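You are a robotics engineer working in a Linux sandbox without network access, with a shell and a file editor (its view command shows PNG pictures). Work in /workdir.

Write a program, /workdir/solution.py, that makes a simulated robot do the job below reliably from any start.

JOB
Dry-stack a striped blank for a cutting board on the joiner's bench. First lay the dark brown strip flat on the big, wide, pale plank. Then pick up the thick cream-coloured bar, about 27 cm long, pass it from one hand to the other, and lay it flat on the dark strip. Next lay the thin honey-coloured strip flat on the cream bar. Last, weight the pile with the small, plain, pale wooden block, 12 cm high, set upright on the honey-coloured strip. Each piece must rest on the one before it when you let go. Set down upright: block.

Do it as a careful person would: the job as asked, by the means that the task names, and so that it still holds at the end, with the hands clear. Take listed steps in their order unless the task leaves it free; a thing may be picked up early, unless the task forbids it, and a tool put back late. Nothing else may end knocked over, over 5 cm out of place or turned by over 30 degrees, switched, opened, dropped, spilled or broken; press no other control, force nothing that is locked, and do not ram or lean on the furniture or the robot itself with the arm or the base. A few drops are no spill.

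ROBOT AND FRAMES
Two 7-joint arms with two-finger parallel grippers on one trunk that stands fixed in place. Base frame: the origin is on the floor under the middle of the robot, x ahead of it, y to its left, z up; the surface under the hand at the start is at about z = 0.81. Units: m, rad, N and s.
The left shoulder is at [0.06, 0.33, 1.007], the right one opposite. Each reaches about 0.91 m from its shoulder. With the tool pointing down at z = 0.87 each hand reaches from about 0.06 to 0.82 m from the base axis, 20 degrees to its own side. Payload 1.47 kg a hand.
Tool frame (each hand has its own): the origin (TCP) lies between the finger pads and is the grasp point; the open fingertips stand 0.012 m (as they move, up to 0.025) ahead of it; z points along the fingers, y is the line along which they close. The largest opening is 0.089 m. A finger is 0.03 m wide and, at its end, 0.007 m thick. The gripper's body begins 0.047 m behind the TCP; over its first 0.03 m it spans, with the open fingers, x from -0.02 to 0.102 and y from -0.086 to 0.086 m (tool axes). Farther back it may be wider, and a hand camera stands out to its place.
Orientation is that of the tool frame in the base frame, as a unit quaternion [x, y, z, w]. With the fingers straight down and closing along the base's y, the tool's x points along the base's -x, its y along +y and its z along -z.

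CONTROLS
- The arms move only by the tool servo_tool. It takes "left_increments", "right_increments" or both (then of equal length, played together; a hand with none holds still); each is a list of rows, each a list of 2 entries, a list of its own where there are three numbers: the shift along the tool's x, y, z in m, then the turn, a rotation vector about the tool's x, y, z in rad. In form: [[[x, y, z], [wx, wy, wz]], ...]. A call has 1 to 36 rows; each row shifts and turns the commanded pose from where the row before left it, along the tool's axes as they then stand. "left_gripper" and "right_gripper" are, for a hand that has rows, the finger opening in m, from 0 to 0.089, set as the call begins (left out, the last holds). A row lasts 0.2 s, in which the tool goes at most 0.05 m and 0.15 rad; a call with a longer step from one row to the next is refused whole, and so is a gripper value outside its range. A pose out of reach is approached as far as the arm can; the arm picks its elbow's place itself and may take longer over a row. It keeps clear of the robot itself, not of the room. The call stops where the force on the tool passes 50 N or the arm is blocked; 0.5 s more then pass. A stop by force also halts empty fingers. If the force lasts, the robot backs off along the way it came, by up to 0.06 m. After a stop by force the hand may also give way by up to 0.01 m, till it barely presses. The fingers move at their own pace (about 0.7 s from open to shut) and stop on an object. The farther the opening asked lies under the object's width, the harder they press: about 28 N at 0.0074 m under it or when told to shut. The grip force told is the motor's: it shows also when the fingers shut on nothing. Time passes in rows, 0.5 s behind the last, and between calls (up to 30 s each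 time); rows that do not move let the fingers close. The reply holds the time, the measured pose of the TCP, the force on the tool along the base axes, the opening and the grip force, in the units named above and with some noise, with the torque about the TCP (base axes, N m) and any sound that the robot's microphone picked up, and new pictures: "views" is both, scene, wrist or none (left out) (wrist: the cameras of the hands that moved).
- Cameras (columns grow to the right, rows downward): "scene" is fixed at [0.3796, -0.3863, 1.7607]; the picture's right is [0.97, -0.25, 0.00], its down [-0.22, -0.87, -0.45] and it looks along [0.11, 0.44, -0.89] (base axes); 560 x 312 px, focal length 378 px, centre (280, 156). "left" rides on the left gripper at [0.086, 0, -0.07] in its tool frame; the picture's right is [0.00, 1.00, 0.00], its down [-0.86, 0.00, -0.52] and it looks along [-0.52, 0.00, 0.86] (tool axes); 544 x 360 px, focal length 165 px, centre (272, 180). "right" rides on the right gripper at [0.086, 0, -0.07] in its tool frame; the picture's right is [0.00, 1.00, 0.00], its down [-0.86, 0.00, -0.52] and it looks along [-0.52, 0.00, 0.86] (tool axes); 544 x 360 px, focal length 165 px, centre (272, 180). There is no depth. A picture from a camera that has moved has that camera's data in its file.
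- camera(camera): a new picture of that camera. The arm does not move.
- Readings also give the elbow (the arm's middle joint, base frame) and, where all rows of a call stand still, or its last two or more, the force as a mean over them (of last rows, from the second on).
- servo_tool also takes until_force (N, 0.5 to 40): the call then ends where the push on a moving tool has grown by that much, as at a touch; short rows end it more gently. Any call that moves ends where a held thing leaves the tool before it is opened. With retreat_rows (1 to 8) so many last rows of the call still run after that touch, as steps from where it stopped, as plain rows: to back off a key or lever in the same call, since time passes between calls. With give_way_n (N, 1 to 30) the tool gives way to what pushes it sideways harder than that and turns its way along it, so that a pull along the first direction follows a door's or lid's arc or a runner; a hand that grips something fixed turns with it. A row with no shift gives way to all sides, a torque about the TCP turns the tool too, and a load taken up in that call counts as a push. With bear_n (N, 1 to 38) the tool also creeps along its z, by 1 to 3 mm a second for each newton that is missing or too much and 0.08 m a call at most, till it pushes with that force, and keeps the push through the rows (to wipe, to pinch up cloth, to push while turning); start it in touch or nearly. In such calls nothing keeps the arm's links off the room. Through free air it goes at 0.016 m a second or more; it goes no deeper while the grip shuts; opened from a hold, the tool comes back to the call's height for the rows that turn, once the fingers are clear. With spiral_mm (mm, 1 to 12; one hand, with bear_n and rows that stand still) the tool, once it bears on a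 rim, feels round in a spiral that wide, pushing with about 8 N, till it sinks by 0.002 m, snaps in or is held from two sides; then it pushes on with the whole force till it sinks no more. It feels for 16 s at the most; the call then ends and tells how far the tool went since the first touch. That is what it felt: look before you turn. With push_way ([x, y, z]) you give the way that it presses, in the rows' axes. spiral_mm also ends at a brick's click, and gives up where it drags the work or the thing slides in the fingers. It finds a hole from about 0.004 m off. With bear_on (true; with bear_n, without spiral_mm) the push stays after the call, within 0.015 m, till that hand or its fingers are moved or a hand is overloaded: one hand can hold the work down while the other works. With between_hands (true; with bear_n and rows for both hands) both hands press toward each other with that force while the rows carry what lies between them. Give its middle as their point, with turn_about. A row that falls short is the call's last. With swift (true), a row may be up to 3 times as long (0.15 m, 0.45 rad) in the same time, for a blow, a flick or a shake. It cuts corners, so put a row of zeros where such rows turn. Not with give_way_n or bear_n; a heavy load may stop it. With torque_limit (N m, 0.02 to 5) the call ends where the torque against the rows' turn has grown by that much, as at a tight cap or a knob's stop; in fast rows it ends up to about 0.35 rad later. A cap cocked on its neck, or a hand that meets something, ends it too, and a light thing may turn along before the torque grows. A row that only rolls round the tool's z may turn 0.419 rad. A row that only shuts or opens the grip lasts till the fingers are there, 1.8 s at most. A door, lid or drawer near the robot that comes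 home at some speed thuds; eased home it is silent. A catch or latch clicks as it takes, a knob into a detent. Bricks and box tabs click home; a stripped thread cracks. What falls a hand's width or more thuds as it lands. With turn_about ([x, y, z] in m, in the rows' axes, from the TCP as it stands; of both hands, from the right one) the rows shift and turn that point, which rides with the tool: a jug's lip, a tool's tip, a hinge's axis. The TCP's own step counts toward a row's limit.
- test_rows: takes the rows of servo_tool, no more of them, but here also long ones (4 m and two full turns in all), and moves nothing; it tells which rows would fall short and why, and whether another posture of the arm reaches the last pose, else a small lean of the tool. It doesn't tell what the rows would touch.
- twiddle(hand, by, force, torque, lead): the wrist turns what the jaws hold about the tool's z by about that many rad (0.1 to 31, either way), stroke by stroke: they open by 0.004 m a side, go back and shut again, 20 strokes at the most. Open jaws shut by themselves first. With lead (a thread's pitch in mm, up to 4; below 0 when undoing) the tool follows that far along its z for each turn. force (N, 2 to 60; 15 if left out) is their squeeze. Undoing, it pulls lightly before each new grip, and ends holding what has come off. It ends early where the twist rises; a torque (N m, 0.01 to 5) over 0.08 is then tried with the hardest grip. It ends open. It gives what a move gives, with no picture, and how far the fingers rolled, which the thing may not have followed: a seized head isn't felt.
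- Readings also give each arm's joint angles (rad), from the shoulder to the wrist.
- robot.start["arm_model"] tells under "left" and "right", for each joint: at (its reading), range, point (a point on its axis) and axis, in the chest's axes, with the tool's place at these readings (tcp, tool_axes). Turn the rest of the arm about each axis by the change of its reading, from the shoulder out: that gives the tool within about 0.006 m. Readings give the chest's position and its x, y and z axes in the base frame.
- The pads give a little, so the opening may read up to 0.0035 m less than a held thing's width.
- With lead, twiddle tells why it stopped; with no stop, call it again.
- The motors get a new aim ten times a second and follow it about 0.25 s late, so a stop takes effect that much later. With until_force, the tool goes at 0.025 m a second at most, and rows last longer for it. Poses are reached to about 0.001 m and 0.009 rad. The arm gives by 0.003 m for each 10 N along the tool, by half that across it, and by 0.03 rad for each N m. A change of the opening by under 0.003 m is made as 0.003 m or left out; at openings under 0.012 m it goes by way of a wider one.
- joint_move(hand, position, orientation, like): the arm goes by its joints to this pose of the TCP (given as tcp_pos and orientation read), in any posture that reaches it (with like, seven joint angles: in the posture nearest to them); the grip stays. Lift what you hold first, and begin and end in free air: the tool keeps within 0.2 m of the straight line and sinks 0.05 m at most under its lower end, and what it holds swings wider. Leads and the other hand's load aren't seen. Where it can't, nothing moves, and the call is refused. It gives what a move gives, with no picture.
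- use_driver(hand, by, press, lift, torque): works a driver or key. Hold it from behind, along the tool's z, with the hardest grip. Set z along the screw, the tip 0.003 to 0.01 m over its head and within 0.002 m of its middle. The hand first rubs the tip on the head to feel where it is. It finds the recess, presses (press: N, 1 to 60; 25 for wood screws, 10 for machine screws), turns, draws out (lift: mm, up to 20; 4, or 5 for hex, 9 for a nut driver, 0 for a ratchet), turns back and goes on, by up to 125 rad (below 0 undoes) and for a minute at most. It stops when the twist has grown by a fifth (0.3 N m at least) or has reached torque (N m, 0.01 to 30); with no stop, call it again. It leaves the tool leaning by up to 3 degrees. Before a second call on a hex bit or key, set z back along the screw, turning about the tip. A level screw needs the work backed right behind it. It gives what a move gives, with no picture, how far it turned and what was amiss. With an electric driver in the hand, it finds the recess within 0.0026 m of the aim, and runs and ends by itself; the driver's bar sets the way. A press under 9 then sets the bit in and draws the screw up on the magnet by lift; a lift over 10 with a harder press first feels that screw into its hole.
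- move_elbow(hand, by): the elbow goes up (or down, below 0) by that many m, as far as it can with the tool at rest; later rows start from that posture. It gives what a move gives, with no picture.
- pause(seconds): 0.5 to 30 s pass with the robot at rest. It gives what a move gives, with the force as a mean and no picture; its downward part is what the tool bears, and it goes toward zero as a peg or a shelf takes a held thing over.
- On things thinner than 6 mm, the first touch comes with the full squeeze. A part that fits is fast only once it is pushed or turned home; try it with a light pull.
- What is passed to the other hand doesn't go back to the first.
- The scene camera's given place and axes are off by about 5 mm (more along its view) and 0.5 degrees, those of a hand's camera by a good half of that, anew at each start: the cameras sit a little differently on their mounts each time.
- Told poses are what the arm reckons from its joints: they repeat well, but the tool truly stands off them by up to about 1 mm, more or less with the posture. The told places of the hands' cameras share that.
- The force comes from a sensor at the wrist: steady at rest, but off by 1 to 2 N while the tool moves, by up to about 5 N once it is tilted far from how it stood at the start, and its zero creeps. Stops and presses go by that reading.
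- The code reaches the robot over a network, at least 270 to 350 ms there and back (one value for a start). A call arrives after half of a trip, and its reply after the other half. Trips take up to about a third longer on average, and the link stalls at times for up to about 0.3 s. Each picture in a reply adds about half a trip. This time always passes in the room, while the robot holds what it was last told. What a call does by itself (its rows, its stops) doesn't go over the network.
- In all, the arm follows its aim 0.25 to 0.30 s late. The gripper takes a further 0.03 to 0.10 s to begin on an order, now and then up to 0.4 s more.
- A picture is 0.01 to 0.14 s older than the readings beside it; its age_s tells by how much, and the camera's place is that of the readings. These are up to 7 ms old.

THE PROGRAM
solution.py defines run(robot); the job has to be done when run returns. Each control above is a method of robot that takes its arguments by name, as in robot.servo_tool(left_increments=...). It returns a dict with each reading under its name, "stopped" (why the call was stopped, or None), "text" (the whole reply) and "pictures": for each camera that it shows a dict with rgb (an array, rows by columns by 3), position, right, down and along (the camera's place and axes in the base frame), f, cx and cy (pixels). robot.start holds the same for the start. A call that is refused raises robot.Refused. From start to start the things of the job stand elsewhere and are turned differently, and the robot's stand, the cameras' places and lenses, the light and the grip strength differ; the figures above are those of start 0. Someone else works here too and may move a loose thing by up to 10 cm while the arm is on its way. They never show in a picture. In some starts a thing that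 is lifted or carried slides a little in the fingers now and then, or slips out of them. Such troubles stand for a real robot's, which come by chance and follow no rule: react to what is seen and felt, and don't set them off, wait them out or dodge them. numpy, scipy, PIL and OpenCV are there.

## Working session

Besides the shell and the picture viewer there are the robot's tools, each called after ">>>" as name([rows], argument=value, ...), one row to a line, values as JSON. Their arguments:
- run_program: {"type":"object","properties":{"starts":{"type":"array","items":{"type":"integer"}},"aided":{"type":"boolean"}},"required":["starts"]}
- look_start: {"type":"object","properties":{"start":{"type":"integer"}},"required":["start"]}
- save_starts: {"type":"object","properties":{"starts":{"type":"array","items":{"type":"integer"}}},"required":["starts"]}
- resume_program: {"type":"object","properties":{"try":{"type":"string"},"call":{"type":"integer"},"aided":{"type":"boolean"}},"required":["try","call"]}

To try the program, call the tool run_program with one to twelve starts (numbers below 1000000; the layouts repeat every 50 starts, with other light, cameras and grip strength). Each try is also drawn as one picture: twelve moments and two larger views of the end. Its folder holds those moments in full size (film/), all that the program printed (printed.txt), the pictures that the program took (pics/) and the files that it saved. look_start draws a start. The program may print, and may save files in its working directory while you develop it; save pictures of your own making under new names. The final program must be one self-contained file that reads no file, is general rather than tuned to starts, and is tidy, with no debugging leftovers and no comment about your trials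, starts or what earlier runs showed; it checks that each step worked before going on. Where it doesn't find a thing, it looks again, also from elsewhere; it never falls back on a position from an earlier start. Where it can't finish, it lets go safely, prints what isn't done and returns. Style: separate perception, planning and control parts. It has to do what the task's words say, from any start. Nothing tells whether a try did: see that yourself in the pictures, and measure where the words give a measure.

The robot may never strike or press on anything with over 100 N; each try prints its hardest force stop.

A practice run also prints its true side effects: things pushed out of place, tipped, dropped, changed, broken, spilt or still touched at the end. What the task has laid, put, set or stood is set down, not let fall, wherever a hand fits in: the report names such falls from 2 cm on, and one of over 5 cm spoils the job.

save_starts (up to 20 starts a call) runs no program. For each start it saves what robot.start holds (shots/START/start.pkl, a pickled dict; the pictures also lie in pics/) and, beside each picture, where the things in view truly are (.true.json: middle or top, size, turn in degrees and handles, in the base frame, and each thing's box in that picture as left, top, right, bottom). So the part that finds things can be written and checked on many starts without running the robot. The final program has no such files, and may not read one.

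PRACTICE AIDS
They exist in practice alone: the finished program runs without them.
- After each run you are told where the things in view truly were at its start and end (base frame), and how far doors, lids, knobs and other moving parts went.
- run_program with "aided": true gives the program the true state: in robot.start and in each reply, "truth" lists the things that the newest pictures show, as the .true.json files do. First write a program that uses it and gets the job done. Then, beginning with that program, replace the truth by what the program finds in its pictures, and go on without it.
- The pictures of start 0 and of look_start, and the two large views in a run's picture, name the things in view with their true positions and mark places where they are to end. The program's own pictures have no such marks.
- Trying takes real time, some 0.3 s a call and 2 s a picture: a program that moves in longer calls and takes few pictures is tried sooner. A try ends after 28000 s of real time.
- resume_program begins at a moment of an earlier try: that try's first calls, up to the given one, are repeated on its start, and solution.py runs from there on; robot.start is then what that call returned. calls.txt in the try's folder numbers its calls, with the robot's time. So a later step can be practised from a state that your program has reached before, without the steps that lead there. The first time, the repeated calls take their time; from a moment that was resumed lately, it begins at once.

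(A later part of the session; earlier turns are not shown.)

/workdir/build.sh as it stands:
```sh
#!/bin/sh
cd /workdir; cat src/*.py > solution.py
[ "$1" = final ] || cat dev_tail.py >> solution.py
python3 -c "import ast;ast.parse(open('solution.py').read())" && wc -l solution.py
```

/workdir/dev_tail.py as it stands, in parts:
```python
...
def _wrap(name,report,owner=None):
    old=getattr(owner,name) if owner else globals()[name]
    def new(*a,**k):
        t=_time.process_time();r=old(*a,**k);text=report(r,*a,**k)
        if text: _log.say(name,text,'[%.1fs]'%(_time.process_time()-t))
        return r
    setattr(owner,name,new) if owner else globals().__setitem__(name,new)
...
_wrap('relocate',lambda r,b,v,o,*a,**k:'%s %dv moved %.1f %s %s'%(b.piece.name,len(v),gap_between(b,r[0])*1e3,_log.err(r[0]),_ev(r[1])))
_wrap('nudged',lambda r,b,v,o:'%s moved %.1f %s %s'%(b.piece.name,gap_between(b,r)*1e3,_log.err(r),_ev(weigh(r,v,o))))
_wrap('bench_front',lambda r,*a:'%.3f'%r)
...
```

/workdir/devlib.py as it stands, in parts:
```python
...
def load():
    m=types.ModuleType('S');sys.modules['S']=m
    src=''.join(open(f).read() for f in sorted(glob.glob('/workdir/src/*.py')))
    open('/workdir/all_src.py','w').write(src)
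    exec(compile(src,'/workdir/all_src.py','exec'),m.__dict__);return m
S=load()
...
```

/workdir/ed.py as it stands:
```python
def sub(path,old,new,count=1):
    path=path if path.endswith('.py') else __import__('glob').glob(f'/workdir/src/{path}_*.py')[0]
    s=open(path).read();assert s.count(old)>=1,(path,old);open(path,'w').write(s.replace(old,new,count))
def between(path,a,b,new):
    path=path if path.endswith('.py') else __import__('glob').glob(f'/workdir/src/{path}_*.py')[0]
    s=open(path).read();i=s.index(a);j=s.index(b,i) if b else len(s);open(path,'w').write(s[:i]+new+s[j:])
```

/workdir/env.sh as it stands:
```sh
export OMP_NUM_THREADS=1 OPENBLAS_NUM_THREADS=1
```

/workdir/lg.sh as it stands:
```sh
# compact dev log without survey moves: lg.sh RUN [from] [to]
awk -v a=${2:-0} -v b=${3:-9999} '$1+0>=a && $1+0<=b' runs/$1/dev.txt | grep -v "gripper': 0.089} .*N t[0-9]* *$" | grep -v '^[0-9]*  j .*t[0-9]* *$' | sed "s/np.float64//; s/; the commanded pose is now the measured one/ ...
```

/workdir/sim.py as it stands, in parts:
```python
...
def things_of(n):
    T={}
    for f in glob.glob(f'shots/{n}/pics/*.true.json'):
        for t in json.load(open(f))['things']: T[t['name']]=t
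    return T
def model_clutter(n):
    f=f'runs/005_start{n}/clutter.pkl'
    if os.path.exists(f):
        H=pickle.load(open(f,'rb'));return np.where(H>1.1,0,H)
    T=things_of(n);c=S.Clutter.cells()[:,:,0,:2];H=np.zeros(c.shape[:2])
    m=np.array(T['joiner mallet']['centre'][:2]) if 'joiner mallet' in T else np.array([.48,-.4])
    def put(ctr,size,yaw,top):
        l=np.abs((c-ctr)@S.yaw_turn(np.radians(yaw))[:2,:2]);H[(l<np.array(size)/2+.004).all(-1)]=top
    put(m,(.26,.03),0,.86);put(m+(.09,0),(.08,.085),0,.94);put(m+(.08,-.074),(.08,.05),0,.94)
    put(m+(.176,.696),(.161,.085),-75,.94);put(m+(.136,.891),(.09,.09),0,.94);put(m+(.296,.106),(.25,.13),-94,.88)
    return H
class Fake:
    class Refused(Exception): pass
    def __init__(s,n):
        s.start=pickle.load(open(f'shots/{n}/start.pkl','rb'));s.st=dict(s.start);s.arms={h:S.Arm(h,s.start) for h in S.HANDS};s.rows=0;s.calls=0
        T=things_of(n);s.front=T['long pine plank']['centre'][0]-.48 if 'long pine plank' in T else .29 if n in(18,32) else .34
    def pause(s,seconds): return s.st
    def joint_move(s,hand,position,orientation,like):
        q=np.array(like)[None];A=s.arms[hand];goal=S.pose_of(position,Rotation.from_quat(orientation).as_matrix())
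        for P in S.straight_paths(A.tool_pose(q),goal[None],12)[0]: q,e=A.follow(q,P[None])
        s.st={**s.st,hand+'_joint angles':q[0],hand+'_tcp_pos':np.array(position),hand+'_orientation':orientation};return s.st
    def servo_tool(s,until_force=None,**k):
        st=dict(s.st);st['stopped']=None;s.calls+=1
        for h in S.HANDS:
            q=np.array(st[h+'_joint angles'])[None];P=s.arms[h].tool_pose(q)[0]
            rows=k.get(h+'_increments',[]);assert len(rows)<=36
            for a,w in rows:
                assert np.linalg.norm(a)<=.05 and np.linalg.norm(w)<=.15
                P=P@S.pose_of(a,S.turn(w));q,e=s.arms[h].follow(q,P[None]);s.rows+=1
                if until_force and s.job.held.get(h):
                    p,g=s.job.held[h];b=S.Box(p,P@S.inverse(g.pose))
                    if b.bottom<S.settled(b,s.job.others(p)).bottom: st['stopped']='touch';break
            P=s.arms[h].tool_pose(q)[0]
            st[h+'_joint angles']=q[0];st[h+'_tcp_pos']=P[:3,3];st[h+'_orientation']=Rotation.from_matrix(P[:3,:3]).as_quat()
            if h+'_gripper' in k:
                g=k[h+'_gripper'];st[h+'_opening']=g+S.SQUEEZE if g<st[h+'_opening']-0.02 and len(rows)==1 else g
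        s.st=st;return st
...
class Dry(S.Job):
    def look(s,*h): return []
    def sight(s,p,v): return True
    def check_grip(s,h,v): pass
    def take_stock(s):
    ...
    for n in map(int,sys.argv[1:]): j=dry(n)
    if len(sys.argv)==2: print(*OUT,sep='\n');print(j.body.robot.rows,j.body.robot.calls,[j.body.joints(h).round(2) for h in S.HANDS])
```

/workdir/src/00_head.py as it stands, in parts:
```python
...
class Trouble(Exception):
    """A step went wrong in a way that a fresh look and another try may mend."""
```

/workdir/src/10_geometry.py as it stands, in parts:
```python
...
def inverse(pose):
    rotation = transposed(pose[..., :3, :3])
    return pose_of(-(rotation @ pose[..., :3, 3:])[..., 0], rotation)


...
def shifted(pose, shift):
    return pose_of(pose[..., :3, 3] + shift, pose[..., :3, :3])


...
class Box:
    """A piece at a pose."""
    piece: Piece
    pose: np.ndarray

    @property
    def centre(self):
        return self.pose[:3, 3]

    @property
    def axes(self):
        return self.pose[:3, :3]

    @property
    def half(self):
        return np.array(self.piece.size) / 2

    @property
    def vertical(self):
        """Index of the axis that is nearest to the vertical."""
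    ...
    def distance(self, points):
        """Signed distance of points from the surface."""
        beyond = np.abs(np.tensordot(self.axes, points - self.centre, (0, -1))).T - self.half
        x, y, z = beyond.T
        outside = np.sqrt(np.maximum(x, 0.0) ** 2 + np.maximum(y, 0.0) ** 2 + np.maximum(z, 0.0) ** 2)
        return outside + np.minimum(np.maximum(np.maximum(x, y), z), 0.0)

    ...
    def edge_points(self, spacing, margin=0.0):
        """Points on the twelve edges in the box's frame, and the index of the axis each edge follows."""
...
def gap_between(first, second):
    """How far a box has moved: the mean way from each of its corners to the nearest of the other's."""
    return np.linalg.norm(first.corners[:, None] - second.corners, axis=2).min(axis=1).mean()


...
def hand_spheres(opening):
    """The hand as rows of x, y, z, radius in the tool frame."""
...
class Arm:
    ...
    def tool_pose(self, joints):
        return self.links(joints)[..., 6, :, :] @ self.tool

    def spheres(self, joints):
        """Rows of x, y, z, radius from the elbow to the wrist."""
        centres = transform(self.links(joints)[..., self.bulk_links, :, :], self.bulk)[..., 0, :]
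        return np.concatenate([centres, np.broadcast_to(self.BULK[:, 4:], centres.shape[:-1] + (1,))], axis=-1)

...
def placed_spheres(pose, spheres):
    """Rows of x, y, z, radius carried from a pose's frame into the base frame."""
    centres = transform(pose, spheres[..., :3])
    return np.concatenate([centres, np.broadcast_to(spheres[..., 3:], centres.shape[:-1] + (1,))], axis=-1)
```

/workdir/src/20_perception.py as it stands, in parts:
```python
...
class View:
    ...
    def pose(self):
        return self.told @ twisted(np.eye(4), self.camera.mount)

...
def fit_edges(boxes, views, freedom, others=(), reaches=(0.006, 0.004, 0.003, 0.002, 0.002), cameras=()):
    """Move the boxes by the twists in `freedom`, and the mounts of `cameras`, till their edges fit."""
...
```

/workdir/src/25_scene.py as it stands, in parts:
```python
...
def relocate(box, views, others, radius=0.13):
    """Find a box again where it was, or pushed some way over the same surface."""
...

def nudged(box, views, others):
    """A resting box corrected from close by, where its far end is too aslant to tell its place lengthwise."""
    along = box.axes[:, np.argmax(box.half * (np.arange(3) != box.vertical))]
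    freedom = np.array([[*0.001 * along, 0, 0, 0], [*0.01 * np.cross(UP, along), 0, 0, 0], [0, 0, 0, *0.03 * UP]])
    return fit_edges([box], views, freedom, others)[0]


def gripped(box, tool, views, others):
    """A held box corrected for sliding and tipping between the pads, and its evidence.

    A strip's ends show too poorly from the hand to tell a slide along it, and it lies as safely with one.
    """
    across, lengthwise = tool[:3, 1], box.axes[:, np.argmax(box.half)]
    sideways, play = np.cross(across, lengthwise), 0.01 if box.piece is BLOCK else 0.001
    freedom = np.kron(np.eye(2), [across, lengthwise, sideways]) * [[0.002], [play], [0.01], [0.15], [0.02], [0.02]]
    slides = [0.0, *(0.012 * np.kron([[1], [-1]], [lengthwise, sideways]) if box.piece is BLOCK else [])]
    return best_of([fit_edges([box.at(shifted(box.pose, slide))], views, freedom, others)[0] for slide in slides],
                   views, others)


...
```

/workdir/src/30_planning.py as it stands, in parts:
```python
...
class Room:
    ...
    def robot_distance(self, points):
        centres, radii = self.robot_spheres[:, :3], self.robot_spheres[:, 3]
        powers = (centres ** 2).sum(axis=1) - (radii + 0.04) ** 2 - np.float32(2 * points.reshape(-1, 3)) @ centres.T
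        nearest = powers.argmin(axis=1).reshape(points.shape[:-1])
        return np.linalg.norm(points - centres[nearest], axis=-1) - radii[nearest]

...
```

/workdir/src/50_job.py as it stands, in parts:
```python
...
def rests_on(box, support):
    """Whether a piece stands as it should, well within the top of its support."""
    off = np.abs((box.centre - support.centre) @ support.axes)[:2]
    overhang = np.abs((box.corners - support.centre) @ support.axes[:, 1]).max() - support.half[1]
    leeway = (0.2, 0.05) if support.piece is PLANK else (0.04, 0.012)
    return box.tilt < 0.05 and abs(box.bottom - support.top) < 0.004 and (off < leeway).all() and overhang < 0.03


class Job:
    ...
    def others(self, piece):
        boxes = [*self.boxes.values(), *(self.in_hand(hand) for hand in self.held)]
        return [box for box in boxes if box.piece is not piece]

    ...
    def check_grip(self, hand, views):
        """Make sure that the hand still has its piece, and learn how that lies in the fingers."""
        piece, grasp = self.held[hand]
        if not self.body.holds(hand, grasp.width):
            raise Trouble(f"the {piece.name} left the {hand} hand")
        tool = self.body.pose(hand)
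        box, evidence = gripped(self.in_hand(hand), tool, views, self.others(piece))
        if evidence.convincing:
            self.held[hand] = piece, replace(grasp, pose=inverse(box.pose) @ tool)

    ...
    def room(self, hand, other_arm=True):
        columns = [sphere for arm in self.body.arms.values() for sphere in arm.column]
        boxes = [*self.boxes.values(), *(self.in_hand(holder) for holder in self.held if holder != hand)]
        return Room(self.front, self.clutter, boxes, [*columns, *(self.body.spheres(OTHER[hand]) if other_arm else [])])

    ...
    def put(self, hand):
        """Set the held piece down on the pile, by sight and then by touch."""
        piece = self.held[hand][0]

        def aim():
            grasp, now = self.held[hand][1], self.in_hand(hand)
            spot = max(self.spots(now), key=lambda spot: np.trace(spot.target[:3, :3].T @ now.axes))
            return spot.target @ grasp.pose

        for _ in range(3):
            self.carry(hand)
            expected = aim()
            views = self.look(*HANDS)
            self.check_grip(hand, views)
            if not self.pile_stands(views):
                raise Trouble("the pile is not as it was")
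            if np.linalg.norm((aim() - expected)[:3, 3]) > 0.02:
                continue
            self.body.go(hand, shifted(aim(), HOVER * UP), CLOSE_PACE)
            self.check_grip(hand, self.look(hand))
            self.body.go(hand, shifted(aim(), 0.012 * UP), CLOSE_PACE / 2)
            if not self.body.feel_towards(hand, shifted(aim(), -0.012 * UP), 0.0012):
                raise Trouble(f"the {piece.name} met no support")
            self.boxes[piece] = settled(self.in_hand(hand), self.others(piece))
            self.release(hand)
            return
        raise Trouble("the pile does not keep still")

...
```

```bash
cd /workdir && . ./env.sh; python3 - <<'E'
from ed import *
between('25','def nudged','def gripped','''def nudged(box, views, others):
    """A resting box corrected from close by, where its far end is too aslant to tell its place lengthwise."""
    freedom = np.array([[*0.001 * box.long_way, 0, 0, 0], [*0.01 * np.cross(UP, box.long_way), 0, 0, 0],
                        [0, 0, 0, *0.03 * UP]])
    return fit_edges([box], views, freedom, others)[0]


def glimpse(box, views, others):
    """Relocate a box whose ends are hidden or unclear: a shift along its length alone is not believed."""
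    found, evidence = relocate(box, views, others)
    in_line = found.at(shifted(found.pose, ((box.centre - found.centre) @ box.long_way) * box.long_way))
    return nudged(box, views, others) if gap_between(in_line, box) < 0.008 else found, evidence


''')
sub('10','''    @property
    def tilt(self):''','''    @property
    def long_way(self):
        """The longer of the two level axes."""
        return self.axes[:, np.argmax(self.half * (np.arange(3) != self.vertical))]

    @property
    def tilt(self):''')
between('50','    def sight','    def check_grip','''    def sight(self, piece, views, find=relocate):
        """Update a resting piece from pictures. Tells whether they showed it."""
        box, evidence = find(self.boxes[piece], views, self.others(piece))
        if evidence.convincing:
            self.boxes[piece] = box
        return evidence.convincing

    def pile_stands(self, views, find=relocate):
        """Update the pile, which goes with the plank, and tell whether its top piece rests as it should."""
        before = self.boxes[PLANK]
        if self.sight(PLANK, views, find) and gap_between(before, self.boxes[PLANK]) > 0.015:
            push = self.boxes[PLANK].pose @ inverse(before.pose)
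            self.boxes.update({piece: Box(piece, push @ self.boxes[piece].pose) for piece in self.laid[1:]})
        if len(self.laid) == 1:
            return True
        below, top = self.laid[-2:]
        return self.sight(top, views, find) and rests_on(self.boxes[top], self.boxes[below])

''')
sub('50','''            if not self.pile_stands(views):
                raise Trouble("the pile is not''','''            if not self.pile_stands(views, glimpse):
                raise Trouble("the pile is not''')
sub('50','else (0.04, 0.012)','else (0.05, 0.012)')
sub('50','''        tool = self.body.pose(hand)
        box, evidence = gripped''','''        tool = self.body.pose(hand)
        box, evidence = gripped''')
sub('dev_tail.py',"_wrap('nudged'","Job.sight.__defaults__=Job.pile_stands.__defaults__=(relocate,)\n_wrap('nudged'")
sub('sim.py','def sight(s,p,v): return True','def sight(s,p,v,f=None): return True')
sub('sim.py',"            rows=k.get(h+'_increments',[]);assert len(rows)<=36\n","            rows=k.get(h+'_increments',[]);assert len(rows)<=36;SP=[]\n")
sub('sim.py',"s.rows+=1\n","""s.rows+=1
                if VERBOSE and s.job.boxes:
                    loc=S.hand_spheres(k.get(h+'_gripper',st[h+'_opening']) if len(rows)>1 else st[h+'_opening'])
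                    if h in s.job.held: p,g=s.job.held[h];loc=np.vstack([loc,S.placed_spheres(S.inverse(g.pose),np.pad(S.Box(p,np.eye(4)).edge_points(.02)[0],((0,0),(0,1))))])
                    SP.append(np.vstack([s.arms[h].spheres(q[0]),S.placed_spheres(P,loc)]))
""")
sub('sim.py',"            P=s.arms[h].tool_pose(q)[0]\n            st[","            P=s.arms[h].tool_pose(q)[0]\n            if len(SP)>1 and clear(s.job.room(h),np.array(SP)): print('   ',h[0],len(s.job.laid),len(rows),P[:3,3].round(3),q[0].round(1),clear(s.job.room(h),np.array(SP)))\n            st[")
sub('sim.py','class Fake:','''VERBOSE=int(os.environ.get('V',0))
def clear(room,sp):
    p,r=sp[...,:3],sp[...,3];x,z=p[...,0],p[...,2]
    D={'rack':np.hypot(np.maximum(room.rack-x,0),np.maximum(S.RACK_Z-z,0)),'clut':room.clutter.distance(p),'wall':room.wall-x,'own':room.robot_distance(p)}
    for b in room.boxes: D[b.piece.name[:5]]=b.distance(p)
    o=[]
    for k,d in D.items():
        d=d-r;lim=np.where(r<.009,-.001,.006) if k not in('clut','wall','rack') else .008
        if (d<lim).any(): i=np.unravel_index(np.argmin(np.where(d<lim,d,9)),d.shape);n=i[-1];o.append('%s %.0f(%s)'%(k,d[i]*1e3,'arm%d'%n if n<11 else 'blade' if n<29 else 'link%d'%((n-29)%5) if n<39 else 'mid%d'%(n-39) if n<46 else 'load'))
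    return ' '.join(o)
class Fake:''')
sub('sim.py',"    T=things_of(n);c=","    for f in sorted(glob.glob(f'runs/*_start{n}/snap.pkl')):\n        sn=pickle.load(open(f,'rb'))\n        if sn: return sn[0]['H']\n    T=things_of(n);c=")
sub('sim.py',"    if len(sys.argv)==2:","    if len(sys.argv)==2 and not VERBOSE:")
E
(V=1 python3 sim.py 38 30 > s1.txt &  V=1 python3 sim.py 25 14 > s2.txt; wait); cat s1.txt s2.txt
```

```text
    r 2 7 [ 0.48  -0.26   0.864] [ 1.4 -0.5 -1.3  2.6 -1.2  0.5 -2.1] clut 5(load)
    l 2 22 [0.509 0.2   0.87 ] [ 0.7  0.3 -0.8  2.2  1.3  1.2 -2.4] dark  -1(load)
    r 3 31 [ 0.737 -0.175  0.889] [-0.3  1.   0.6  1.1  0.1  1.2  1.6] rack 8(mid6) clut 1(blade)
    r 3 3 [ 0.737 -0.172  0.885] [-0.3  1.   0.6  1.1  0.1  1.2  1.6] clut 1(blade)
    r 3 3 [ 0.737 -0.169  0.881] [-0.3  1.   0.6  1.1  0.1  1.1  1.6] clut 1(blade)
    r 3 15 [ 0.736 -0.141  0.84 ] [-0.2  1.   0.6  1.1  0.1  1.   1.6] clut -21(link1) honey 3(mid0)
    r 3 7 [ 0.736 -0.141  0.866] [-0.2  1.   0.6  1.1  0.1  1.1  1.6] clut -11(link1)
    r 3 25 [0.425 0.259 0.926] [0.4 0.6 0.6 1.7 0.1 0.5 2.3] clut -5(load)
    r 4 15 [ 0.84  -0.076  0.897] [ 0.2  0.9  0.2  1.3 -2.8  0.4  2.7] clut -11(blade)
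    r 4 7 [ 0.84  -0.076  0.923] [ 0.2  0.9  0.2  1.3 -2.7  0.4  2.7] clut -1(blade)
38 34s r 1.1 w50+34 off+0 lean12 hd0 camT|r 1.8 w60+29 off-35 lean24 hd0 camU|l 1.2 w60+29 off+20 lean52 hd-86 camT|r 18.6 w50+21 off+85 lean34 hd92 camU|r 5.4 w70+8 off+0 lean78 hd11 camT
    r 1 15 [ 0.443 -0.21   0.835] [ 0.6 -0.  -0.3  2.5 -0.   0.7  0.3] plank -1(blade)
    l 2 22 [0.423 0.19  0.87 ] [ 0.6  0.  -0.7  2.5  1.1  1.1 -2.4] dark  -1(load)
    l 3 25 [ 0.653 -0.045  0.912] [ 0.5  0.7 -0.3  1.4  1.3  1.1 -1.9] clut 7(link1)
    r 4 15 [ 0.794 -0.077  0.899] [ 0.3  0.8  0.2  1.5 -2.5  0.7  2.5] clut -6(link0)
    r 4 7 [ 0.794 -0.077  0.925] [ 0.2  0.7  0.2  1.5 -2.4  0.6  2.5] clut 7(blade)
    r 4 26 [0.494 0.169 0.999] [ 0.7  0.5  0.5  1.8 -1.8  1.3  2.2] clut 7(link1)
30 36s r 1.3 w50+13 off+0 lean0 hd0 cam-|r 1.8 w60+29 off-35 lean24 hd0 camU|l 1.2 w60+29 off+20 lean52 hd-91 camT|l 2.0 w50+21 off-20 lean52 hd-90 camT|r 4.9 w40+21 off-9 lean78 hd1 camT
    l 2 22 [0.386 0.208 0.87 ] [ 0.7 -0.2 -0.8  2.7  1.   1.  -2.4] dark  -1(load)
    r 4 15 [ 0.777 -0.07   0.899] [-0.1  0.8  0.6  1.5 -1.8  0.5 -1.5] clut -1(blade)
    r 4 7 [ 0.777 -0.07   0.925] [-0.1  0.8  0.6  1.5 -1.7  0.5 -1.6] rack 2(arm7) clut 4(link0)
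    r 4 19 [0.463 0.188 0.999] [ 0.4  0.5  0.9  1.7 -1.5  1.2 -1.3] rack 6(arm7)
25 32s r 1.0 w50+34 off+0 lean0 hd170 cam-|r 2.2 w60+29 off-35 lean24 hd-7 camU|l 1.3 w60+29 off+20 lean52 hd-90 camT|l 4.9 w50+21 off-100 lean52 hd-92 camT|r 5.0 w70+19 off+0 lean54 hd5 camU
    r 1 15 [ 0.492 -0.16   0.835] [ 0.7  0.2 -0.4  2.2  0.1  0.7  0.3] plank -1(blade)
    r 2 7 [ 0.476 -0.257  0.864] [ 1.2 -0.3 -1.1  2.6 -1.   0.4 -1.9] clut -5(load)
    r 2 29 [ 0.422 -0.059  0.905] [ 1.3  0.4 -0.6  1.7  0.   1.5 -0.4] clut 5(load)
    l 2 22 [0.472 0.2   0.87 ] [ 0.1 -0.   0.1  2.4  0.6  0.8  1.3] dark  -1(load)
    r 3 22 [ 0.702 -0.094  0.889] [ 2.8 -0.9 -2.3  1.3 -0.   1.  -1.4] rack 8(mid6)
14 32s r 1.3 w50+13 off+0 lean0 hd0 cam-|r 2.4 w60+29 off+50 lean24 hd-11 camU|l 1.1 w60+29 off-20 lean24 hd-91 camU|r 3.6 w50+34 off-50 lean34 hd90 camT|l 1.6 w70+19 off+0 lean30 hd10 camT
```

```bash
cd /workdir && ./build.sh
```

```text
1600 solution.py
```

>>> run_program(starts=[38,25,30,14,10,26], aided=true)

```text
start 38: the program ran to its end; ended at 913 s after 316 calls; force stops 0; side effects: none; picture: runs/011_start38/film.png
truly, at the start (base frame, m): walnut strip middle [0.515, -0.16, 0.817], turned 0.0 degrees; maple plank middle [0.505, 0.256, 0.82], turned -86.0 degrees; maple offcut middle [0.515, -0.26, 0.821], turned 0.0 degrees; oak strip middle [0.739, -0.226, 0.817], turned 92.0 degrees; beech block middle [0.84, -0.076, 0.87], turned -169.0 degrees; joiner mallet middle [0.559, -0.376, 0.875], turned -90.0 degrees; bench holdfast middle [0.561, -0.45, 0.879], turned -90.0 degrees
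truly, at the end (base frame, m): walnut strip middle [0.51, 0.18, 0.837], turned 94.0 degrees; maple plank middle [0.505, 0.256, 0.82], turned -86.0 degrees; maple offcut middle [0.511, 0.179, 0.855], turned 94.0 degrees; oak strip middle [0.739, -0.226, 0.817], turned 92.0 degrees; beech block middle [0.84, -0.076, 0.87], turned -169.0 degrees; belt sander middle [0.527, 0.718, 0.912], turned -90.0 degrees; bench holdfast middle [0.561, -0.45, 0.879], turned -90.0 degrees; joiner mallet middle [0.559, -0.376, 0.875], turned -90.0 degrees; dowel jig middle [0.695, 0.515, 0.875], turned -85.0 degrees; aluminium track middle [0.7, 0.83, 1.175], turned -90.0 degrees
The dark strip is laid.
The cream bar is laid.
Setback: the right hand touched something on its way to the honey strip.
Setback: the right hand touched something on its way to the honey strip.
Setback: the right hand touched something on its way to the honey strip.
Setback: the right hand touched something on its way to the honey strip.
Setback: the right hand touched something on its way to the honey strip.
Setback: the right hand touched something on its way to the honey strip.
Not done: honey strip, block

start 25: the program ran to its end; ended at 356 s after 142 calls; force stops 0; side effects: none; picture: runs/011_start25/film.png
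truly, at the start (base frame, m): walnut strip middle [0.439, -0.118, 0.817], turned 170.0 degrees; maple plank middle [0.386, 0.308, 0.82], turned -90.0 degrees; maple offcut middle [0.502, -0.251, 0.821], turned -7.0 degrees; oak strip middle [0.689, -0.137, 0.817], turned -92.0 degrees; beech block middle [0.78, -0.07, 0.87], turned 5.0 degrees; joiner mallet middle [0.537, -0.376, 0.875], turned -90.0 degrees; long pine plank middle [0.77, 0.25, 1.202], turned -90.0 degrees; bench holdfast middle [0.539, -0.45, 0.879], turned -90.0 degrees
truly, at the end (base frame, m): walnut strip middle [0.388, 0.189, 0.837], turned 90.0 degrees; maple plank middle [0.386, 0.308, 0.82], turned -90.0 degrees; maple offcut middle [0.388, 0.19, 0.855], turned 90.0 degrees; belt sander middle [0.477, 0.718, 0.912], turned -90.0 degrees; bench holdfast middle [0.539, -0.45, 0.879], turned -90.0 degrees; joiner mallet middle [0.537, -0.376, 0.875], turned -90.0 degrees; dowel jig middle [0.673, 0.515, 0.875], turned -85.0 degrees; belt sander front roller middle [0.59, 0.761, 0.838], turned to 0.0 degrees (shut 0.0, open 360.0); aluminium track middle [0.65, 0.83, 1.175], turned -90.0 degrees; long padauk plank middle [0.73, 0.45, 1.235], turned -90.0 degrees; wood shaving middle [0.485, 0.859, 0.848], turned -70.0 degrees; wood shaving middle [0.507, 0.874, 0.839], turned -126.0 degrees; wood shaving middle [0.416, 0.892, 0.819], turned -2.0 degrees
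truly, parts that move: belt sander front roller turns from 0 (shut) to 360 (open) degrees: 0 at the start, 0 to 0 on the way, 0 at the end
The dark strip is laid.
The cream bar is laid.
The honey strip is laid.
The block is laid.

start 30: the program ran to its end; ended at 488 s after 193 calls; force stops 0; side effects: none; picture: runs/011_start30/film.png
truly, at the start (base frame, m): walnut strip middle [0.443, -0.21, 0.817], turned 0.0 degrees; maple plank middle [0.423, 0.17, 0.82], turned -91.0 degrees; maple offcut middle [0.443, -0.31, 0.821], turned 0.0 degrees; oak strip middle [0.653, -0.16, 0.817], turned -90.0 degrees; beech block middle [0.803, -0.077, 0.87], turned -89.0 degrees; joiner mallet middle [0.487, -0.426, 0.875], turned -90.0 degrees; long pine plank middle [0.72, 0.2, 1.202], turned -90.0 degrees; bench holdfast middle [0.489, -0.5, 0.879], turned -90.0 degrees; ear muffs middle [0.663, 0.27, 0.878], turned -75.0 degrees; pliers middle [0.776, -0.302, 0.878], turned -82.0 degrees; long padauk plank middle [0.68, 0.4, 1.235], turned -90.0 degrees
truly, at the end (base frame, m): walnut strip middle [0.425, 0.173, 0.837], turned 89.0 degrees; maple plank middle [0.423, 0.17, 0.82], turned -91.0 degrees; maple offcut middle [0.423, 0.167, 0.855], turned 90.0 degrees; oak strip middle [0.424, 0.167, 0.873], turned -91.0 degrees; beech block middle [0.424, 0.167, 0.94], turned -1.0 degrees; belt sander middle [0.427, 0.668, 0.912], turned -90.0 degrees; joiner mallet middle [0.487, -0.426, 0.875], turned -90.0 degrees; bench holdfast middle [0.489, -0.5, 0.879], turned -90.0 degrees; aluminium track middle [0.6, 0.78, 1.175], turned -90.0 degrees; dowel jig middle [0.623, 0.465, 0.875], turned -85.0 degrees; long padauk plank middle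 [0.68, 0.4, 1.235], turned -90.0 degrees; wood shaving middle [0.367, 0.88, 0.818], turned 155.0 degrees
The dark strip is laid.
The cream bar is laid.
The honey strip is laid.
Setback: the right hand fell short of its goal.
The block is laid.

start 14: the program ran to its end; ended at 475 s after 190 calls; force stops 0; side effects: none; picture: runs/011_start14/film.png
truly, at the start (base frame, m): walnut strip middle [0.492, -0.16, 0.817], turned 0.0 degrees; maple plank middle [0.472, 0.22, 0.82], turned -91.0 degrees; maple offcut middle [0.525, -0.267, 0.821], turned 169.0 degrees; oak strip middle [0.702, -0.11, 0.817], turned -90.0 degrees; beech block middle [0.669, 0.081, 0.87], turned 10.0 degrees; joiner mallet middle [0.536, -0.376, 0.875], turned -90.0 degrees; bench holdfast middle [0.538, -0.45, 0.879], turned -90.0 degrees; long pine plank middle [0.77, 0.25, 1.202], turned -90.0 degrees
truly, at the end (base frame, m): walnut strip middle [0.471, 0.182, 0.837], turned 88.0 degrees; maple plank middle [0.472, 0.22, 0.82], turned -91.0 degrees; maple offcut middle [0.469, 0.179, 0.855], turned -91.0 degrees; oak strip middle [0.469, 0.179, 0.873], turned -91.0 degrees; beech block middle [0.47, 0.177, 0.94], turned -1.0 degrees; belt sander middle [0.477, 0.718, 0.912], turned -90.0 degrees; joiner mallet middle [0.536, -0.376, 0.875], turned -90.0 degrees; bench holdfast middle [0.538, -0.45, 0.879], turned -90.0 degrees; dowel jig middle [0.672, 0.515, 0.875], turned -85.0 degrees; aluminium track middle [0.65, 0.83, 1.175], turned -90.0 degrees; long padauk plank middle [0.73, 0.45, 1.235], turned -90.0 degrees; wood shaving middle [0.485, 0.859, 0.848], turned -70.0 degrees; wood shaving middle [0.507, 0.874, 0.839], turned -126.0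 degrees; wood shaving middle [0.416, 0.892, 0.819], turned -2.0 degrees
The dark strip is laid.
The cream bar is laid.
The honey strip is laid.
Setback: the pile is not as it was.
The block is laid.

start 10: the program ran to its end; ended at 657 s after 269 calls; force stops 0; side effects: none; picture: runs/011_start10/film.png
truly, at the start (base frame, m): walnut strip middle [0.391, -0.16, 0.817], turned 0.0 degrees; maple plank middle [0.371, 0.22, 0.82], turned -91.0 degrees; maple offcut middle [0.391, -0.26, 0.821], turned 0.0 degrees; oak strip middle [0.644, -0.053, 0.817], turned -19.0 degrees; beech block middle [0.737, 0.105, 0.87], turned -179.0 degrees; joiner mallet middle [0.435, -0.376, 0.875], turned -90.0 degrees; bench holdfast middle [0.437, -0.45, 0.879], turned -90.0 degrees; ear muffs middle [0.611, 0.32, 0.878], turned -75.0 degrees; pliers middle [0.724, -0.252, 0.878], turned -82.0 degrees; long pine plank middle [0.77, 0.25, 1.202], turned -90.0 degrees; screw carton middle [0.731, -0.27, 0.84], turned -94.0 degrees; dowel jig middle [0.571, 0.515, 0.875], turned -85.0 degrees; long padauk plank middle [0.73, 0.45, 1.235], turned -90.0 degrees
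truly, at the end (base frame, m): walnut strip middle [0.37, 0.188, 0.837], turned 90.0 degrees; maple plank middle [0.371, 0.22, 0.82], turned -91.0 degrees; maple offcut middle [0.37, 0.196, 0.855], turned 90.0 degrees; oak strip middle [0.368, 0.204, 0.873], turned 89.0 degrees; beech block middle [0.369, 0.205, 0.94], turned 179.0 degrees; joiner mallet middle [0.435, -0.376, 0.875], turned -90.0 degrees; bench holdfast middle [0.437, -0.45, 0.879], turned -90.0 degrees; belt sander middle [0.477, 0.718, 0.912], turned -90.0 degrees; dowel jig middle [0.571, 0.515, 0.875], turned -85.0 degrees; aluminium track middle [0.65, 0.83, 1.175], turned -90.0 degrees; long padauk plank middle [0.73, 0.45, 1.235], turned -90.0 degrees; wood shaving middle [0.485, 0.859, 0.848], turned -70.0 degrees; ear muffs middle [0.611, 0.32, 0.878], turned -75.0 degrees; wood shaving middle [0.416, 0.892, 0.819], turned -2.0 degrees; pliers middle [0.724, -0.252, 0.878], turned -82.0 degrees
The dark strip is laid.
Setback: the cream bar is not where it was.
The cream bar is laid.
Setback: the right hand was stopped: stopped in row 6 (right hand): the held thing left the tool; the commanded pose is now the measured one.
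The honey strip is laid.
Setback: the pile is not as it was.
The block is laid.

start 26: the program ran to its end; ended at 540 s after 213 calls; force stops 0; side effects: walnut strip was let fall 3 cm into its place; picture: runs/011_start26/film.png
truly, at the start (base frame, m): walnut strip middle [0.48, -0.178, 0.817], turned 0.0 degrees; maple plank middle [0.46, 0.202, 0.82], turned -91.0 degrees; maple offcut middle [0.456, -0.283, 0.821], turned -5.0 degrees; oak strip middle [0.839, -0.067, 0.817], turned 179.0 degrees; beech block middle [0.753, 0.058, 0.87], turned -177.0 degrees; joiner mallet middle [0.524, -0.394, 0.875], turned -90.0 degrees; bench holdfast middle [0.526, -0.468, 0.879], turned -90.0 degrees; ear muffs middle [0.7, 0.302, 0.878], turned -75.0 degrees
truly, at the end (base frame, m): walnut strip middle [0.479, -0.173, 0.817], turned 4.0 degrees; maple plank middle [0.46, 0.202, 0.82], turned -91.0 degrees; maple offcut middle [0.456, -0.283, 0.821], turned -5.0 degrees; oak strip middle [0.839, -0.067, 0.817], turned 179.0 degrees; beech block middle [0.753, 0.058, 0.87], turned -177.0 degrees; belt sander middle [0.527, 0.668, 0.912], turned -90.0 degrees; joiner mallet middle [0.524, -0.394, 0.875], turned -90.0 degrees; bench holdfast middle [0.526, -0.468, 0.879], turned -90.0 degrees; dowel jig middle [0.66, 0.497, 0.875], turned -85.0 degrees; aluminium track middle [0.7, 0.78, 1.175], turned -90.0 degrees
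Setback: the right hand was stopped: stopped in row 5 (right hand): the held thing left the tool; the commanded pose is now the measured one.
Setback: the dark strip is not where it was.
Setback: the dark strip is not where it was.
Setback: the dark strip is not where it was.
Setback: the dark strip is not where it was.
Setback: the dark strip is not where it was.
Not done: dark strip, cream bar, honey strip, block
```

```bash
cd /workdir && sh lg.sh 011_start26 28 112; echo; sh lg.sh 011_start38 100 116;  sh lg.sh 011_start38 116 | grep -v relocate | grep -v nudged | grep -E "plan_|TOUCH"
```

```text
28 find_pieces err(0.6 -0.9 0.0 | 0.1) e0.64 t0.96 s1.00 =0.64; err(0.7 -0.9 0.0 | 0.1) tilt 0.0/0 e0.56 t0.83 s1.00 =0.56; err(1.1 -0.5 0.0 | -0.2) tilt 0.0/0 e0.58 t0.94 s1.00 =0.58; err(0
28 bench_front 0.339 [0.2s]
28 plan_pick dark strip right 1.3 w50+13 off+0 lean0 cam- [4.5s]
28 plan_pick dark strip left 1.3 None [3.0s]
29 . r 19 [ 0.481 -0.179 0.956] F [-0.2 -0.4 0. ] op 0.0888 0N t93 
30 relocate dark strip 1v moved 2.1 err(-1.3 -0.5 0.0 | 0.3) e0.53 t0.77 s1.00 =0.53 [0.7s]
31 . r 1 {g: 0.063} [ 0.481 -0.179 0.956] F [-0.1 -0.4 0.1] op 0.0628 0N t96 
32 . r 8 [ 0.479 -0.179 0.89 ] F [ 0. -0.3 0.2] op 0.0628 0N t98 
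33 nudged dark strip moved 0.2 err(-1.4 -0.6 0.0 | 0.3) e0.60 t0.55 s0.84 =0.51 [0.0s]
34 . r 3 [ 0.478 -0.179 0.885] F [ 0.1 -0.3 0.1] op 0.0628 0N t100 
35 . r 15 {'until_force': 5.0} [ 0.478 -0.178 0.834] F [-0.1 -0.3 0.1] op 0.0628 0N t104 
36 . r 1 {g: 0.035} [ 0.478 -0.179 0.835] F [ 0.2 -0.4 0.3] op 0.0501 22N t105 
37 . r 7 [ 0.478 -0.179 0.86 ] F [-0.1 -0.4 -1.2] op 0.0501 22N t107 
38 check_grip right err(-1.4 -0.7 -0.9 | 0.3) tilt 0.5/0 e0.47 t0.37 s0.38 =0.28 [0.0s]
38 plan_put 0.5 [0.6s]
39 . r 19 [ 0.464 -0.125 0.891] F [ 0. -0.1 0.6] op 0.0348 0N t110 stopped in row 5 (right hand): the held thing left the tool 
39 ## Setback: the right hand was stopped: stopped in row 5 (right hand): the held thing left the tool.
71 relocate plank 12v moved 0.4 err(0.9 -0.7 0.0 | 0.1) e0.67 t0.95 s0.88 =0.67 [4.7s]
71 relocate block 12v moved 0.4 err(0.8 -0.3 0.0 | 0.8) e0.52 t0.94 s1.00 =0.52 [1.8s]
71 relocate honey strip 12v moved 0.5 err(0.5 -0.6 0.0 | 0.5) e0.49 t0.93 s1.00 =0.49 [2.0s]
71 relocate cream bar 12v moved 0.1 err(1.2 -0.5 0.0 | -0.2) e0.60 t0.94 s1.00 =0.60 [2.1s]
71 relocate dark strip 12v moved 21.8 err(0.7 23.7 20.0 | 1.5) e0.22 t0.66 s1.00 =0.22 [2.1s]
71 plan_pick dark strip right 1.2 w50+34 off+0 lean12 camU [4.8s]
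71 plan_pick dark strip left 1.2 None [3.0s]
72 . r 10 [ 0.455 -0.152 0.975] F [-0.3 -0.2 -0.1] op 0.0888 0N t193 
73 relocate dark strip 1v moved 114.0 err(-109.1 -8.4 20.0 | -0.1) e0.36 t0.84 s0.57 =0.36 [0.7s]
73 ## Setback: the dark strip is not where it was.
105 relocate plank 12v moved 0.3 err(0.9 -0.9 0.0 | 0.1) e0.69 t0.96 s0.94 =0.69 [4.7s]
105 relocate block 12v moved 0.1 err(0.8 -0.3 0.0 | 0.8) e0.52 t0.96 s1.00 =0.52 [1.8s]
105 relocate honey strip 12v moved 0.3 err(0.8 -0.5 0.0 | 0.5) e0.49 t0.93 s1.00 =0.49 [2.1s]
105 relocate cream bar 12v moved 0.1 err(1.1 -0.5 0.0 | -0.3) e0.59 t0.96 s1.00 =0.59 [2.2s]
105 relocate dark strip 12v moved 0.8 err(0.7 23.3 20.0 | 1.2) e0.23 t0.67 s1.00 =0.23 [2.3s]
105 plan_pick dark strip right 1.4 w50+34 off+0 lean12 camT [5.3s]
105 plan_pick dark strip left 1.4 None [3.5s]
106 . r 18 [ 0.456 -0.152 0.974] F [-0.2 -0.1 -0.1] op 0.0888 0N t280 
107 relocate dark strip 1v moved 33.0 err(-21.6 -1.3 20.0 | 0.1) e0.33 t0.83 s1.00 =0.33 [0.5s]
107 ## Setback: the dark strip is not where it was.

100 nudged honey strip moved 0.1 err(-0.8 -1.0 0.0 | -0.3) e0.55 t0.59 s0.76 =0.49 [0.0s]
101 . r 3 [ 0.738 -0.22 0.881] F [-0.8 1.1 0.9] op 0.0704 0N t271 
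102 . r 15 {'until_force': 5.0} [ 0.737 -0.2 0.85 ] F [-1.7 1.3 1.4] op 0.0704 0N t274 stopped in row 13 (right hand): TOUCH; the commanded pose now lies on the row's line, as far along as t
103 . r 6 [ 0.739 -0.227 0.888] F [-0.9 1.2 0.8] op 0.0704 0N t276 
103 ## Setback: the right hand touched something on its way to the honey strip.
105 plan_travel 1.9 [1.3s]
135 plan_pick honey strip right 21.3 w50+13 off+50 lean34 camU [25.6s]
135 plan_pick honey strip left 21.3 None [0.7s]
143 . r 15 {'until_force': 5.0} [ 0.737 -0.182 0.848] F [-2.3 0.9 1.6] op 0.0624 0N t396 stopped in row 14 (right hand): TOUCH; the commanded pose now lies on the row's line, as far along as
177 plan_pick honey strip right 23.3 w50+13 off+50 lean34 camU [27.9s]
177 plan_pick honey strip left 23.3 None [0.7s]
185 . r 15 {'until_force': 5.0} [ 0.738 -0.182 0.849] F [-1.8 1.1 1.7] op 0.0624 0N t524 stopped in row 14 (right hand): TOUCH; the commanded pose now lies on the row's line, as far along as
218 plan_pick honey strip right 20.9 w50+13 off+85 lean34 camU [39.5s]
218 plan_pick honey strip left 20.9 None [0.8s]
226 . r 15 {'until_force': 5.0} [ 0.736 -0.146 0.845] F [-0.9 1.4 0.9] op 0.0624 0N t648 stopped in row 15 (right hand): TOUCH; the commanded pose now lies on the row's line, as far along as
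260 plan_pick honey strip right 21.6 w50+13 off+65 lean34 camU [26.4s]
260 plan_pick honey strip left 21.6 None [0.5s]
268 . r 15 {'until_force': 5.0} [ 0.737 -0.166 0.846] F [-0.6 1.1 0.1] op 0.0624 0N t774 stopped in row 14 (right hand): TOUCH; the commanded pose now lies on the row's line, as far along as
302 plan_pick honey strip right 22.8 w50+13 off+85 lean34 camU [16.5s]
302 plan_pick honey strip left 22.8 None [0.4s]
310 . r 15 {'until_force': 5.0} [ 0.735 -0.143 0.844] F [-1. 0.9 0.1] op 0.0624 0N t893 stopped in row 15 (right hand): TOUCH; the commanded pose now lies on the row's line, as far along as 
```

```bash
cd /workdir && sh lg.sh 011_start30 118 | grep -v 12v | head -40; echo; sh lg.sh 011_start14 118 172; echo;  sh lg.sh 011_start10 | grep -B7 "##.*Setback"
```

```text
118 relocate plank 3v moved 1.8 err(0.7 1.0 0.0 | 0.1) e0.61 t0.91 s0.88 =0.61 [1.4s]
118 relocate honey strip 3v moved 0.5 err(1.0 1.1 0.0 | 0.7) e0.62 t0.82 s1.00 =0.62 [0.4s]
118 ## The honey strip is laid.
118 plan_pick block right 8.1 w40+13 off-9 lean78 camT [0.9s]
118 plan_pick block left 8.1 None [0.3s]
119 . r 23 [ 0.678 -0.078 0.924] F [0.2 0.3 0.5] op 0.0886 0N t318 
120 relocate block 1v moved 2.3 err(-1.5 1.1 0.0 | 0.5) e0.52 t0.68 s1.00 =0.51 [0.2s]
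121 . r 1 {g: 0.053} [ 0.678 -0.078 0.924] F [0.1 0.3 0.6] op 0.0525 0N t320 
122 . r 8 [ 0.739 -0.077 0.91 ] F [-0.1 0.3 0.5] op 0.0525 0N t322 
123 nudged block moved 0.4 err(-1.6 1.5 0.0 | 0.4) e0.43 t0.63 s1.00 =0.40 [0.0s]
124 . r 3 [ 0.744 -0.077 0.909] F [0.1 0.3 0.5] op 0.0525 0N t325 
125 . r 15 {'until_force': 5.0} [ 0.791 -0.076 0.898] F [0.1 0.3 0.5] op 0.0525 0N t329 
126 . r 1 {g: 0.025} [ 0.791 -0.076 0.899] F [ 0.1 -0.1 0.7] op 0.0399 28N t330 
127 . r 7 [ 0.792 -0.076 0.924] F [ 0.1 0.2 -2.1] op 0.0399 28N t332 
128 check_grip right err(-0.2 1.6 -2.6 | -0.7) tilt 0.5/0 e0.43 t0.46 s0.57 =0.33 [0.1s]
128 plan_put 1.4 [2.9s]
129 . r 33 [0.334 0.169 1.001] F [ 0. 0.1 -1.9] op 0.0399 28N t343 
131 check_grip right err(0.0 0.7 -3.3 | -0.4) tilt 1.3/1 e0.55 t0.90 s0.57 =0.55 [0.1s]
131 relocate plank 2v moved 1.4 err(-0.4 1.9 0.0 | 0.0) e0.50 t0.93 s0.66 =0.50 [1.6s]
131 nudged plank moved 1.2 err(-0.4 1.5 0.0 | -0.0) e0.50 t0.93 s0.66 =0.50 [0.0s]
131 relocate honey strip 2v moved 5.2 err(-3.4 3.9 0.0 | 0.6) e0.44 t0.50 s0.29 =0.28 [0.4s]
131 nudged honey strip moved 4.3 err(-3.3 1.0 0.0 | 0.6) e0.46 t0.50 s0.27 =0.28 [0.0s]
132 . r 9 [0.409 0.166 0.989] F [ 0.3 0.3 -2. ] op 0.0399 28N t350 
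133 check_grip right err(1.3 0.7 -2.7 | -0.2) tilt 0.8/1 e0.46 t0.90 s0.57 =0.46 [0.1s]
134 . r 4 [0.408 0.168 0.984] F [ 0.2 0.2 -1.8] op 0.0399 28N t352 
135 . r 23 {'until_force': 5.0} [0.408 0.168 0.968] F [-0.1 0.4 1.1] op 0.0399 28N t356 stopped in row 18 (right hand): TOUCH; the commanded pose now lies on the row's line, as far along as 
136 . r 1 {g: 0.053} [0.409 0.168 0.968] F [0.2 0.2 0.6] op 0.0536 0N t358 
137 . r 13 [0.316 0.168 0.991] F [0.3 0.3 0.5] op 0.0536 0N t361 
137 ## Setback: the right hand fell short of its goal.
169 plan_pick block left 0.8 w40+34 off+0 lean0 cam- [3.4s]
169 plan_pick block right 0.8 None [0.7s]
170 . l 14 [0.421 0.169 1.087] F [0.2 0.2 0. ] op 0.0889 0N t445 
171 relocate block 1v moved 0.6 err(0.1 0.2 0.0 | -0.2) e0.42 t0.94 s1.00 =0.42 [0.3s]
172 . l 1 {g: 0.07400000000000001} [0.42 0.169 1.087] F [ 0.2 0.2 -0.1] op 0.0738 0N t447 
173 . l 8 [0.419 0.17 1.023] F [0.2 0.1 0. ] op 0.0738 0N t449 
174 nudged block moved 0.4 err(0.4 0.3 0.0 | -0.0) e0.43 t0.86 s1.00 =0.43 [0.0s]
175 . l 3 [0.419 0.169 1.018] F [0.2 0.1 0.1] op 0.0738 0N t452 
176 . l 15 {'until_force': 5.0} [0.42 0.168 0.968] F [0.2 0.1 0.1] op 0.0738 0N t456 
177 . l 1 {g: 0.025} [0.42 0.168 0.968] F [ 0.1 -0.2 0.1] op 0.0399 28N t457 
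178 . l 7 [0.42 0.168 0.994] F [ 0.3 0.2 -2.6] op 0.0399 28N t459 

118 relocate plank 3v moved 1.3 err(0.8 -1.6 0.0 | -0.1) e0.57 t0.88 s0.69 =0.57 [1.5s]
118 relocate honey strip 3v moved 0.7 err(1.5 -2.4 0.0 | -0.1) e0.61 t0.75 s0.71 =0.61 [0.4s]
118 ## The honey strip is laid.
118 plan_pick block left 1.6 w70+19 off+0 lean30 camT [0.9s]
118 plan_pick block right 1.6 None [0.3s]
119 . l 19 [0.607 0.068 1.006] F [ 0.3 -0.1 -0.1] op 0.0884 0N t319 
120 relocate block 1v moved 4.1 err(-1.8 2.5 0.0 | 0.7) e0.45 t0.67 s1.00 =0.44 [0.2s]
122 . l 8 [0.638 0.078 0.951] F [ 0.3 -0.3 -0.1] op 0.0884 0N t323 
123 nudged block moved 0.4 err(-1.6 2.6 0.0 | 0.2) e0.49 t0.37 s1.00 =0.33 [0.0s]
124 . l 3 [0.639 0.079 0.946] F [ 0.1 -0.1 -0.1] op 0.0884 0N t325 
125 . l 15 {'until_force': 5.0} [0.664 0.083 0.903] F [ 0.1 -0.2 -0.3] op 0.0884 0N t329 
126 . l 1 {g: 0.05500000000000001} [0.664 0.082 0.904] F [ 0.3 -1.7 1. ] op 0.0700 26N t330 
127 . l 7 [0.664 0.083 0.929] F [ 0.1 -0.4 -2.8] op 0.0700 26N t332 
128 check_grip left err(-1.4 1.0 -0.0 | -0.6) tilt 0.1/0 e0.43 t0.03 s0.43 =0.13 [0.1s]
128 plan_put 0.3 [0.4s]
129 . l 9 [0.547 0.175 1.003] F [ 0.2 -0.2 -2.5] op 0.0700 26N t336 
131 check_grip left err(-2.9 2.8 -3.4 | -0.2) tilt 0.3/0 e0.71 t0.02 s0.30 =0.18 [0.2s]
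131 relocate plank 2v moved 0.4 err(0.5 -1.3 0.0 | -0.1) e0.56 t0.92 s0.61 =0.56 [2.0s]
131 nudged plank moved 0.3 err(0.5 -1.8 0.0 | -0.1) e0.56 t0.92 s0.61 =0.56 [0.0s]
131 relocate honey strip 2v moved 54.3 err(79.8 -12.1 0.0 | -0.1) e0.57 t0.04 s0.59 =0.19 [0.4s]
131 ## Setback: the pile is not as it was.
132 . l 36 {'until_force': 5.0} [0.548 0.174 0.924] F [-0.1 -0.5 -1.7] op 0.0700 26N t347 stopped in row 30 (left hand): TOUCH; the commanded pose now lies on the row's line, as far along as
134 . l 13 [0.486 0.176 1.027] F [ 0. -0.3 -0.2] op 0.0884 0N t352 
166 relocate plank 12v moved 0.7 err(1.2 -2.0 0.0 | -0.1) e0.56 t0.91 s0.88 =0.56 [3.9s]
166 relocate honey strip 12v moved 55.3 err(0.9 -0.7 0.0 | 0.3) e0.49 t0.74 s1.00 =0.49 [1.7s]
166 relocate plank 12v moved 0.1 err(1.2 -2.0 0.0 | -0.1) e0.56 t0.90 s1.00 =0.56 [4.7s]
166 relocate block 12v moved 4.6 err(-0.0 -0.2 0.0 | 1.9) e0.36 t0.81 s1.00 =0.36 [1.4s]
166 plan_pick block left 0.8 w40+34 off+0 lean0 cam- [3.2s]
166 plan_pick block right 0.8 None [0.6s]
167 . l 15 [0.553 0.172 1.038] F [ 0.1 -0.2 -0.2] op 0.0884 0N t432 
168 relocate block 1v moved 3.4 err(2.0 2.4 0.0 | 2.2) e0.47 t0.87 s1.00 =0.47 [0.4s]
169 . l 1 {g: 0.07400000000000001} [0.552 0.173 1.038] F [ 0.1 0. -0.2] op 0.0737 0N t434 
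170 . l 8 [0.556 0.176 0.973] F [-0.1 -0.3 0. ] op 0.0737 0N t437 
171 nudged block moved 1.4 err(2.9 3.0 0.0 | 0.5) e0.46 t0.79 s1.00 =0.46 [0.0s]
172 . l 3 [0.556 0.175 0.968] F [-0.2 -0.5 -0.5] op 0.0737 0N t439 

52 ## The dark strip is laid.
52 plan_pick cream bar right 2.5 w60+13 off+35 lean24 camU [1.7s]
52 plan_pick cream bar left 2.5 None [1.2s]
53 TRUTH cream bar [0.391, -0.26, 0.821] 0.0 -> [0.397, -0.26, 0.821] 0.0 0
53 . r 20 [ 0.452 -0.261 0.892] F [-0.3 0.1 -0.4] op 0.0887 0N t146 
54 TRUTH cream bar [0.397, -0.26, 0.821] 0.0 -> [0.437, -0.257, 0.821] 0.0 0
54 relocate cream bar 1v moved 25.8 err(-18.7 -1.6 0.0 | -0.3) e0.43 t0.85 s0.82 =0.43 [0.6s]
54 ## Setback: the cream bar is not where it was.
--
134 . r 3 [ 0.627 -0.047 0.885] F [ 0. 0.2 -0.8] op 0.0837 0N t333 
135 . r 15 {'until_force': 5.0} [ 0.648 -0.054 0.839] F [ 0.2 0. -1. ] op 0.0837 0N t337 
136 . r 1 {g: 0.035} [ 0.648 -0.054 0.839] F [ 0.3 0.3 -1.1] op 0.0499 28N t338 
137 . r 7 [ 0.648 -0.054 0.865] F [ 0. 0.3 -2.3] op 0.0499 28N t341 
138 check_grip right err(1.0 -1.0 7.5 | -0.3) tilt 1.7/0 e0.55 t0.09 s0.47 =0.21 [0.0s]
138 plan_put 0.5 [0.5s]
139 . r 22 [0.601 0.007 0.878] F [ 0.1 0.3 -1.1] op 0.0353 0N t344 stopped in row 6 (right hand): the held thing left the tool 
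139 ## Setback: the right hand was stopped: stopped in row 6 (right hand): the held thing left the tool.
--
206 check_grip right err(-1.3 -0.6 6.9 | 0.0) tilt 1.4/0 e0.70 t0.36 s0.47 =0.45 [0.1s]
206 plan_put 0.4 [0.4s]
207 . r 15 [0.445 0.201 0.996] F [ 0.1 0.4 -4.5] op 0.0701 28N t516 
209 check_grip right err(-1.6 -0.7 5.9 | 0.4) tilt 0.2/1 e0.60 t0.39 s0.47 =0.40 [0.2s]
209 relocate plank 2v moved 13.3 err(-1.3 15.3 0.0 | -0.3) e0.45 t0.94 s0.56 =0.45 [2.3s]
209 nudged plank moved 0.7 err(-1.7 1.6 0.0 | -0.3) e0.45 t0.93 s0.56 =0.45 [0.1s]
209 relocate honey strip 2v moved 38.6 err(-39.2 24.8 0.0 | 0.2) e0.75 t0.23 s0.05 =0.22 [0.7s]
209 ## Setback: the pile is not as it was.
```

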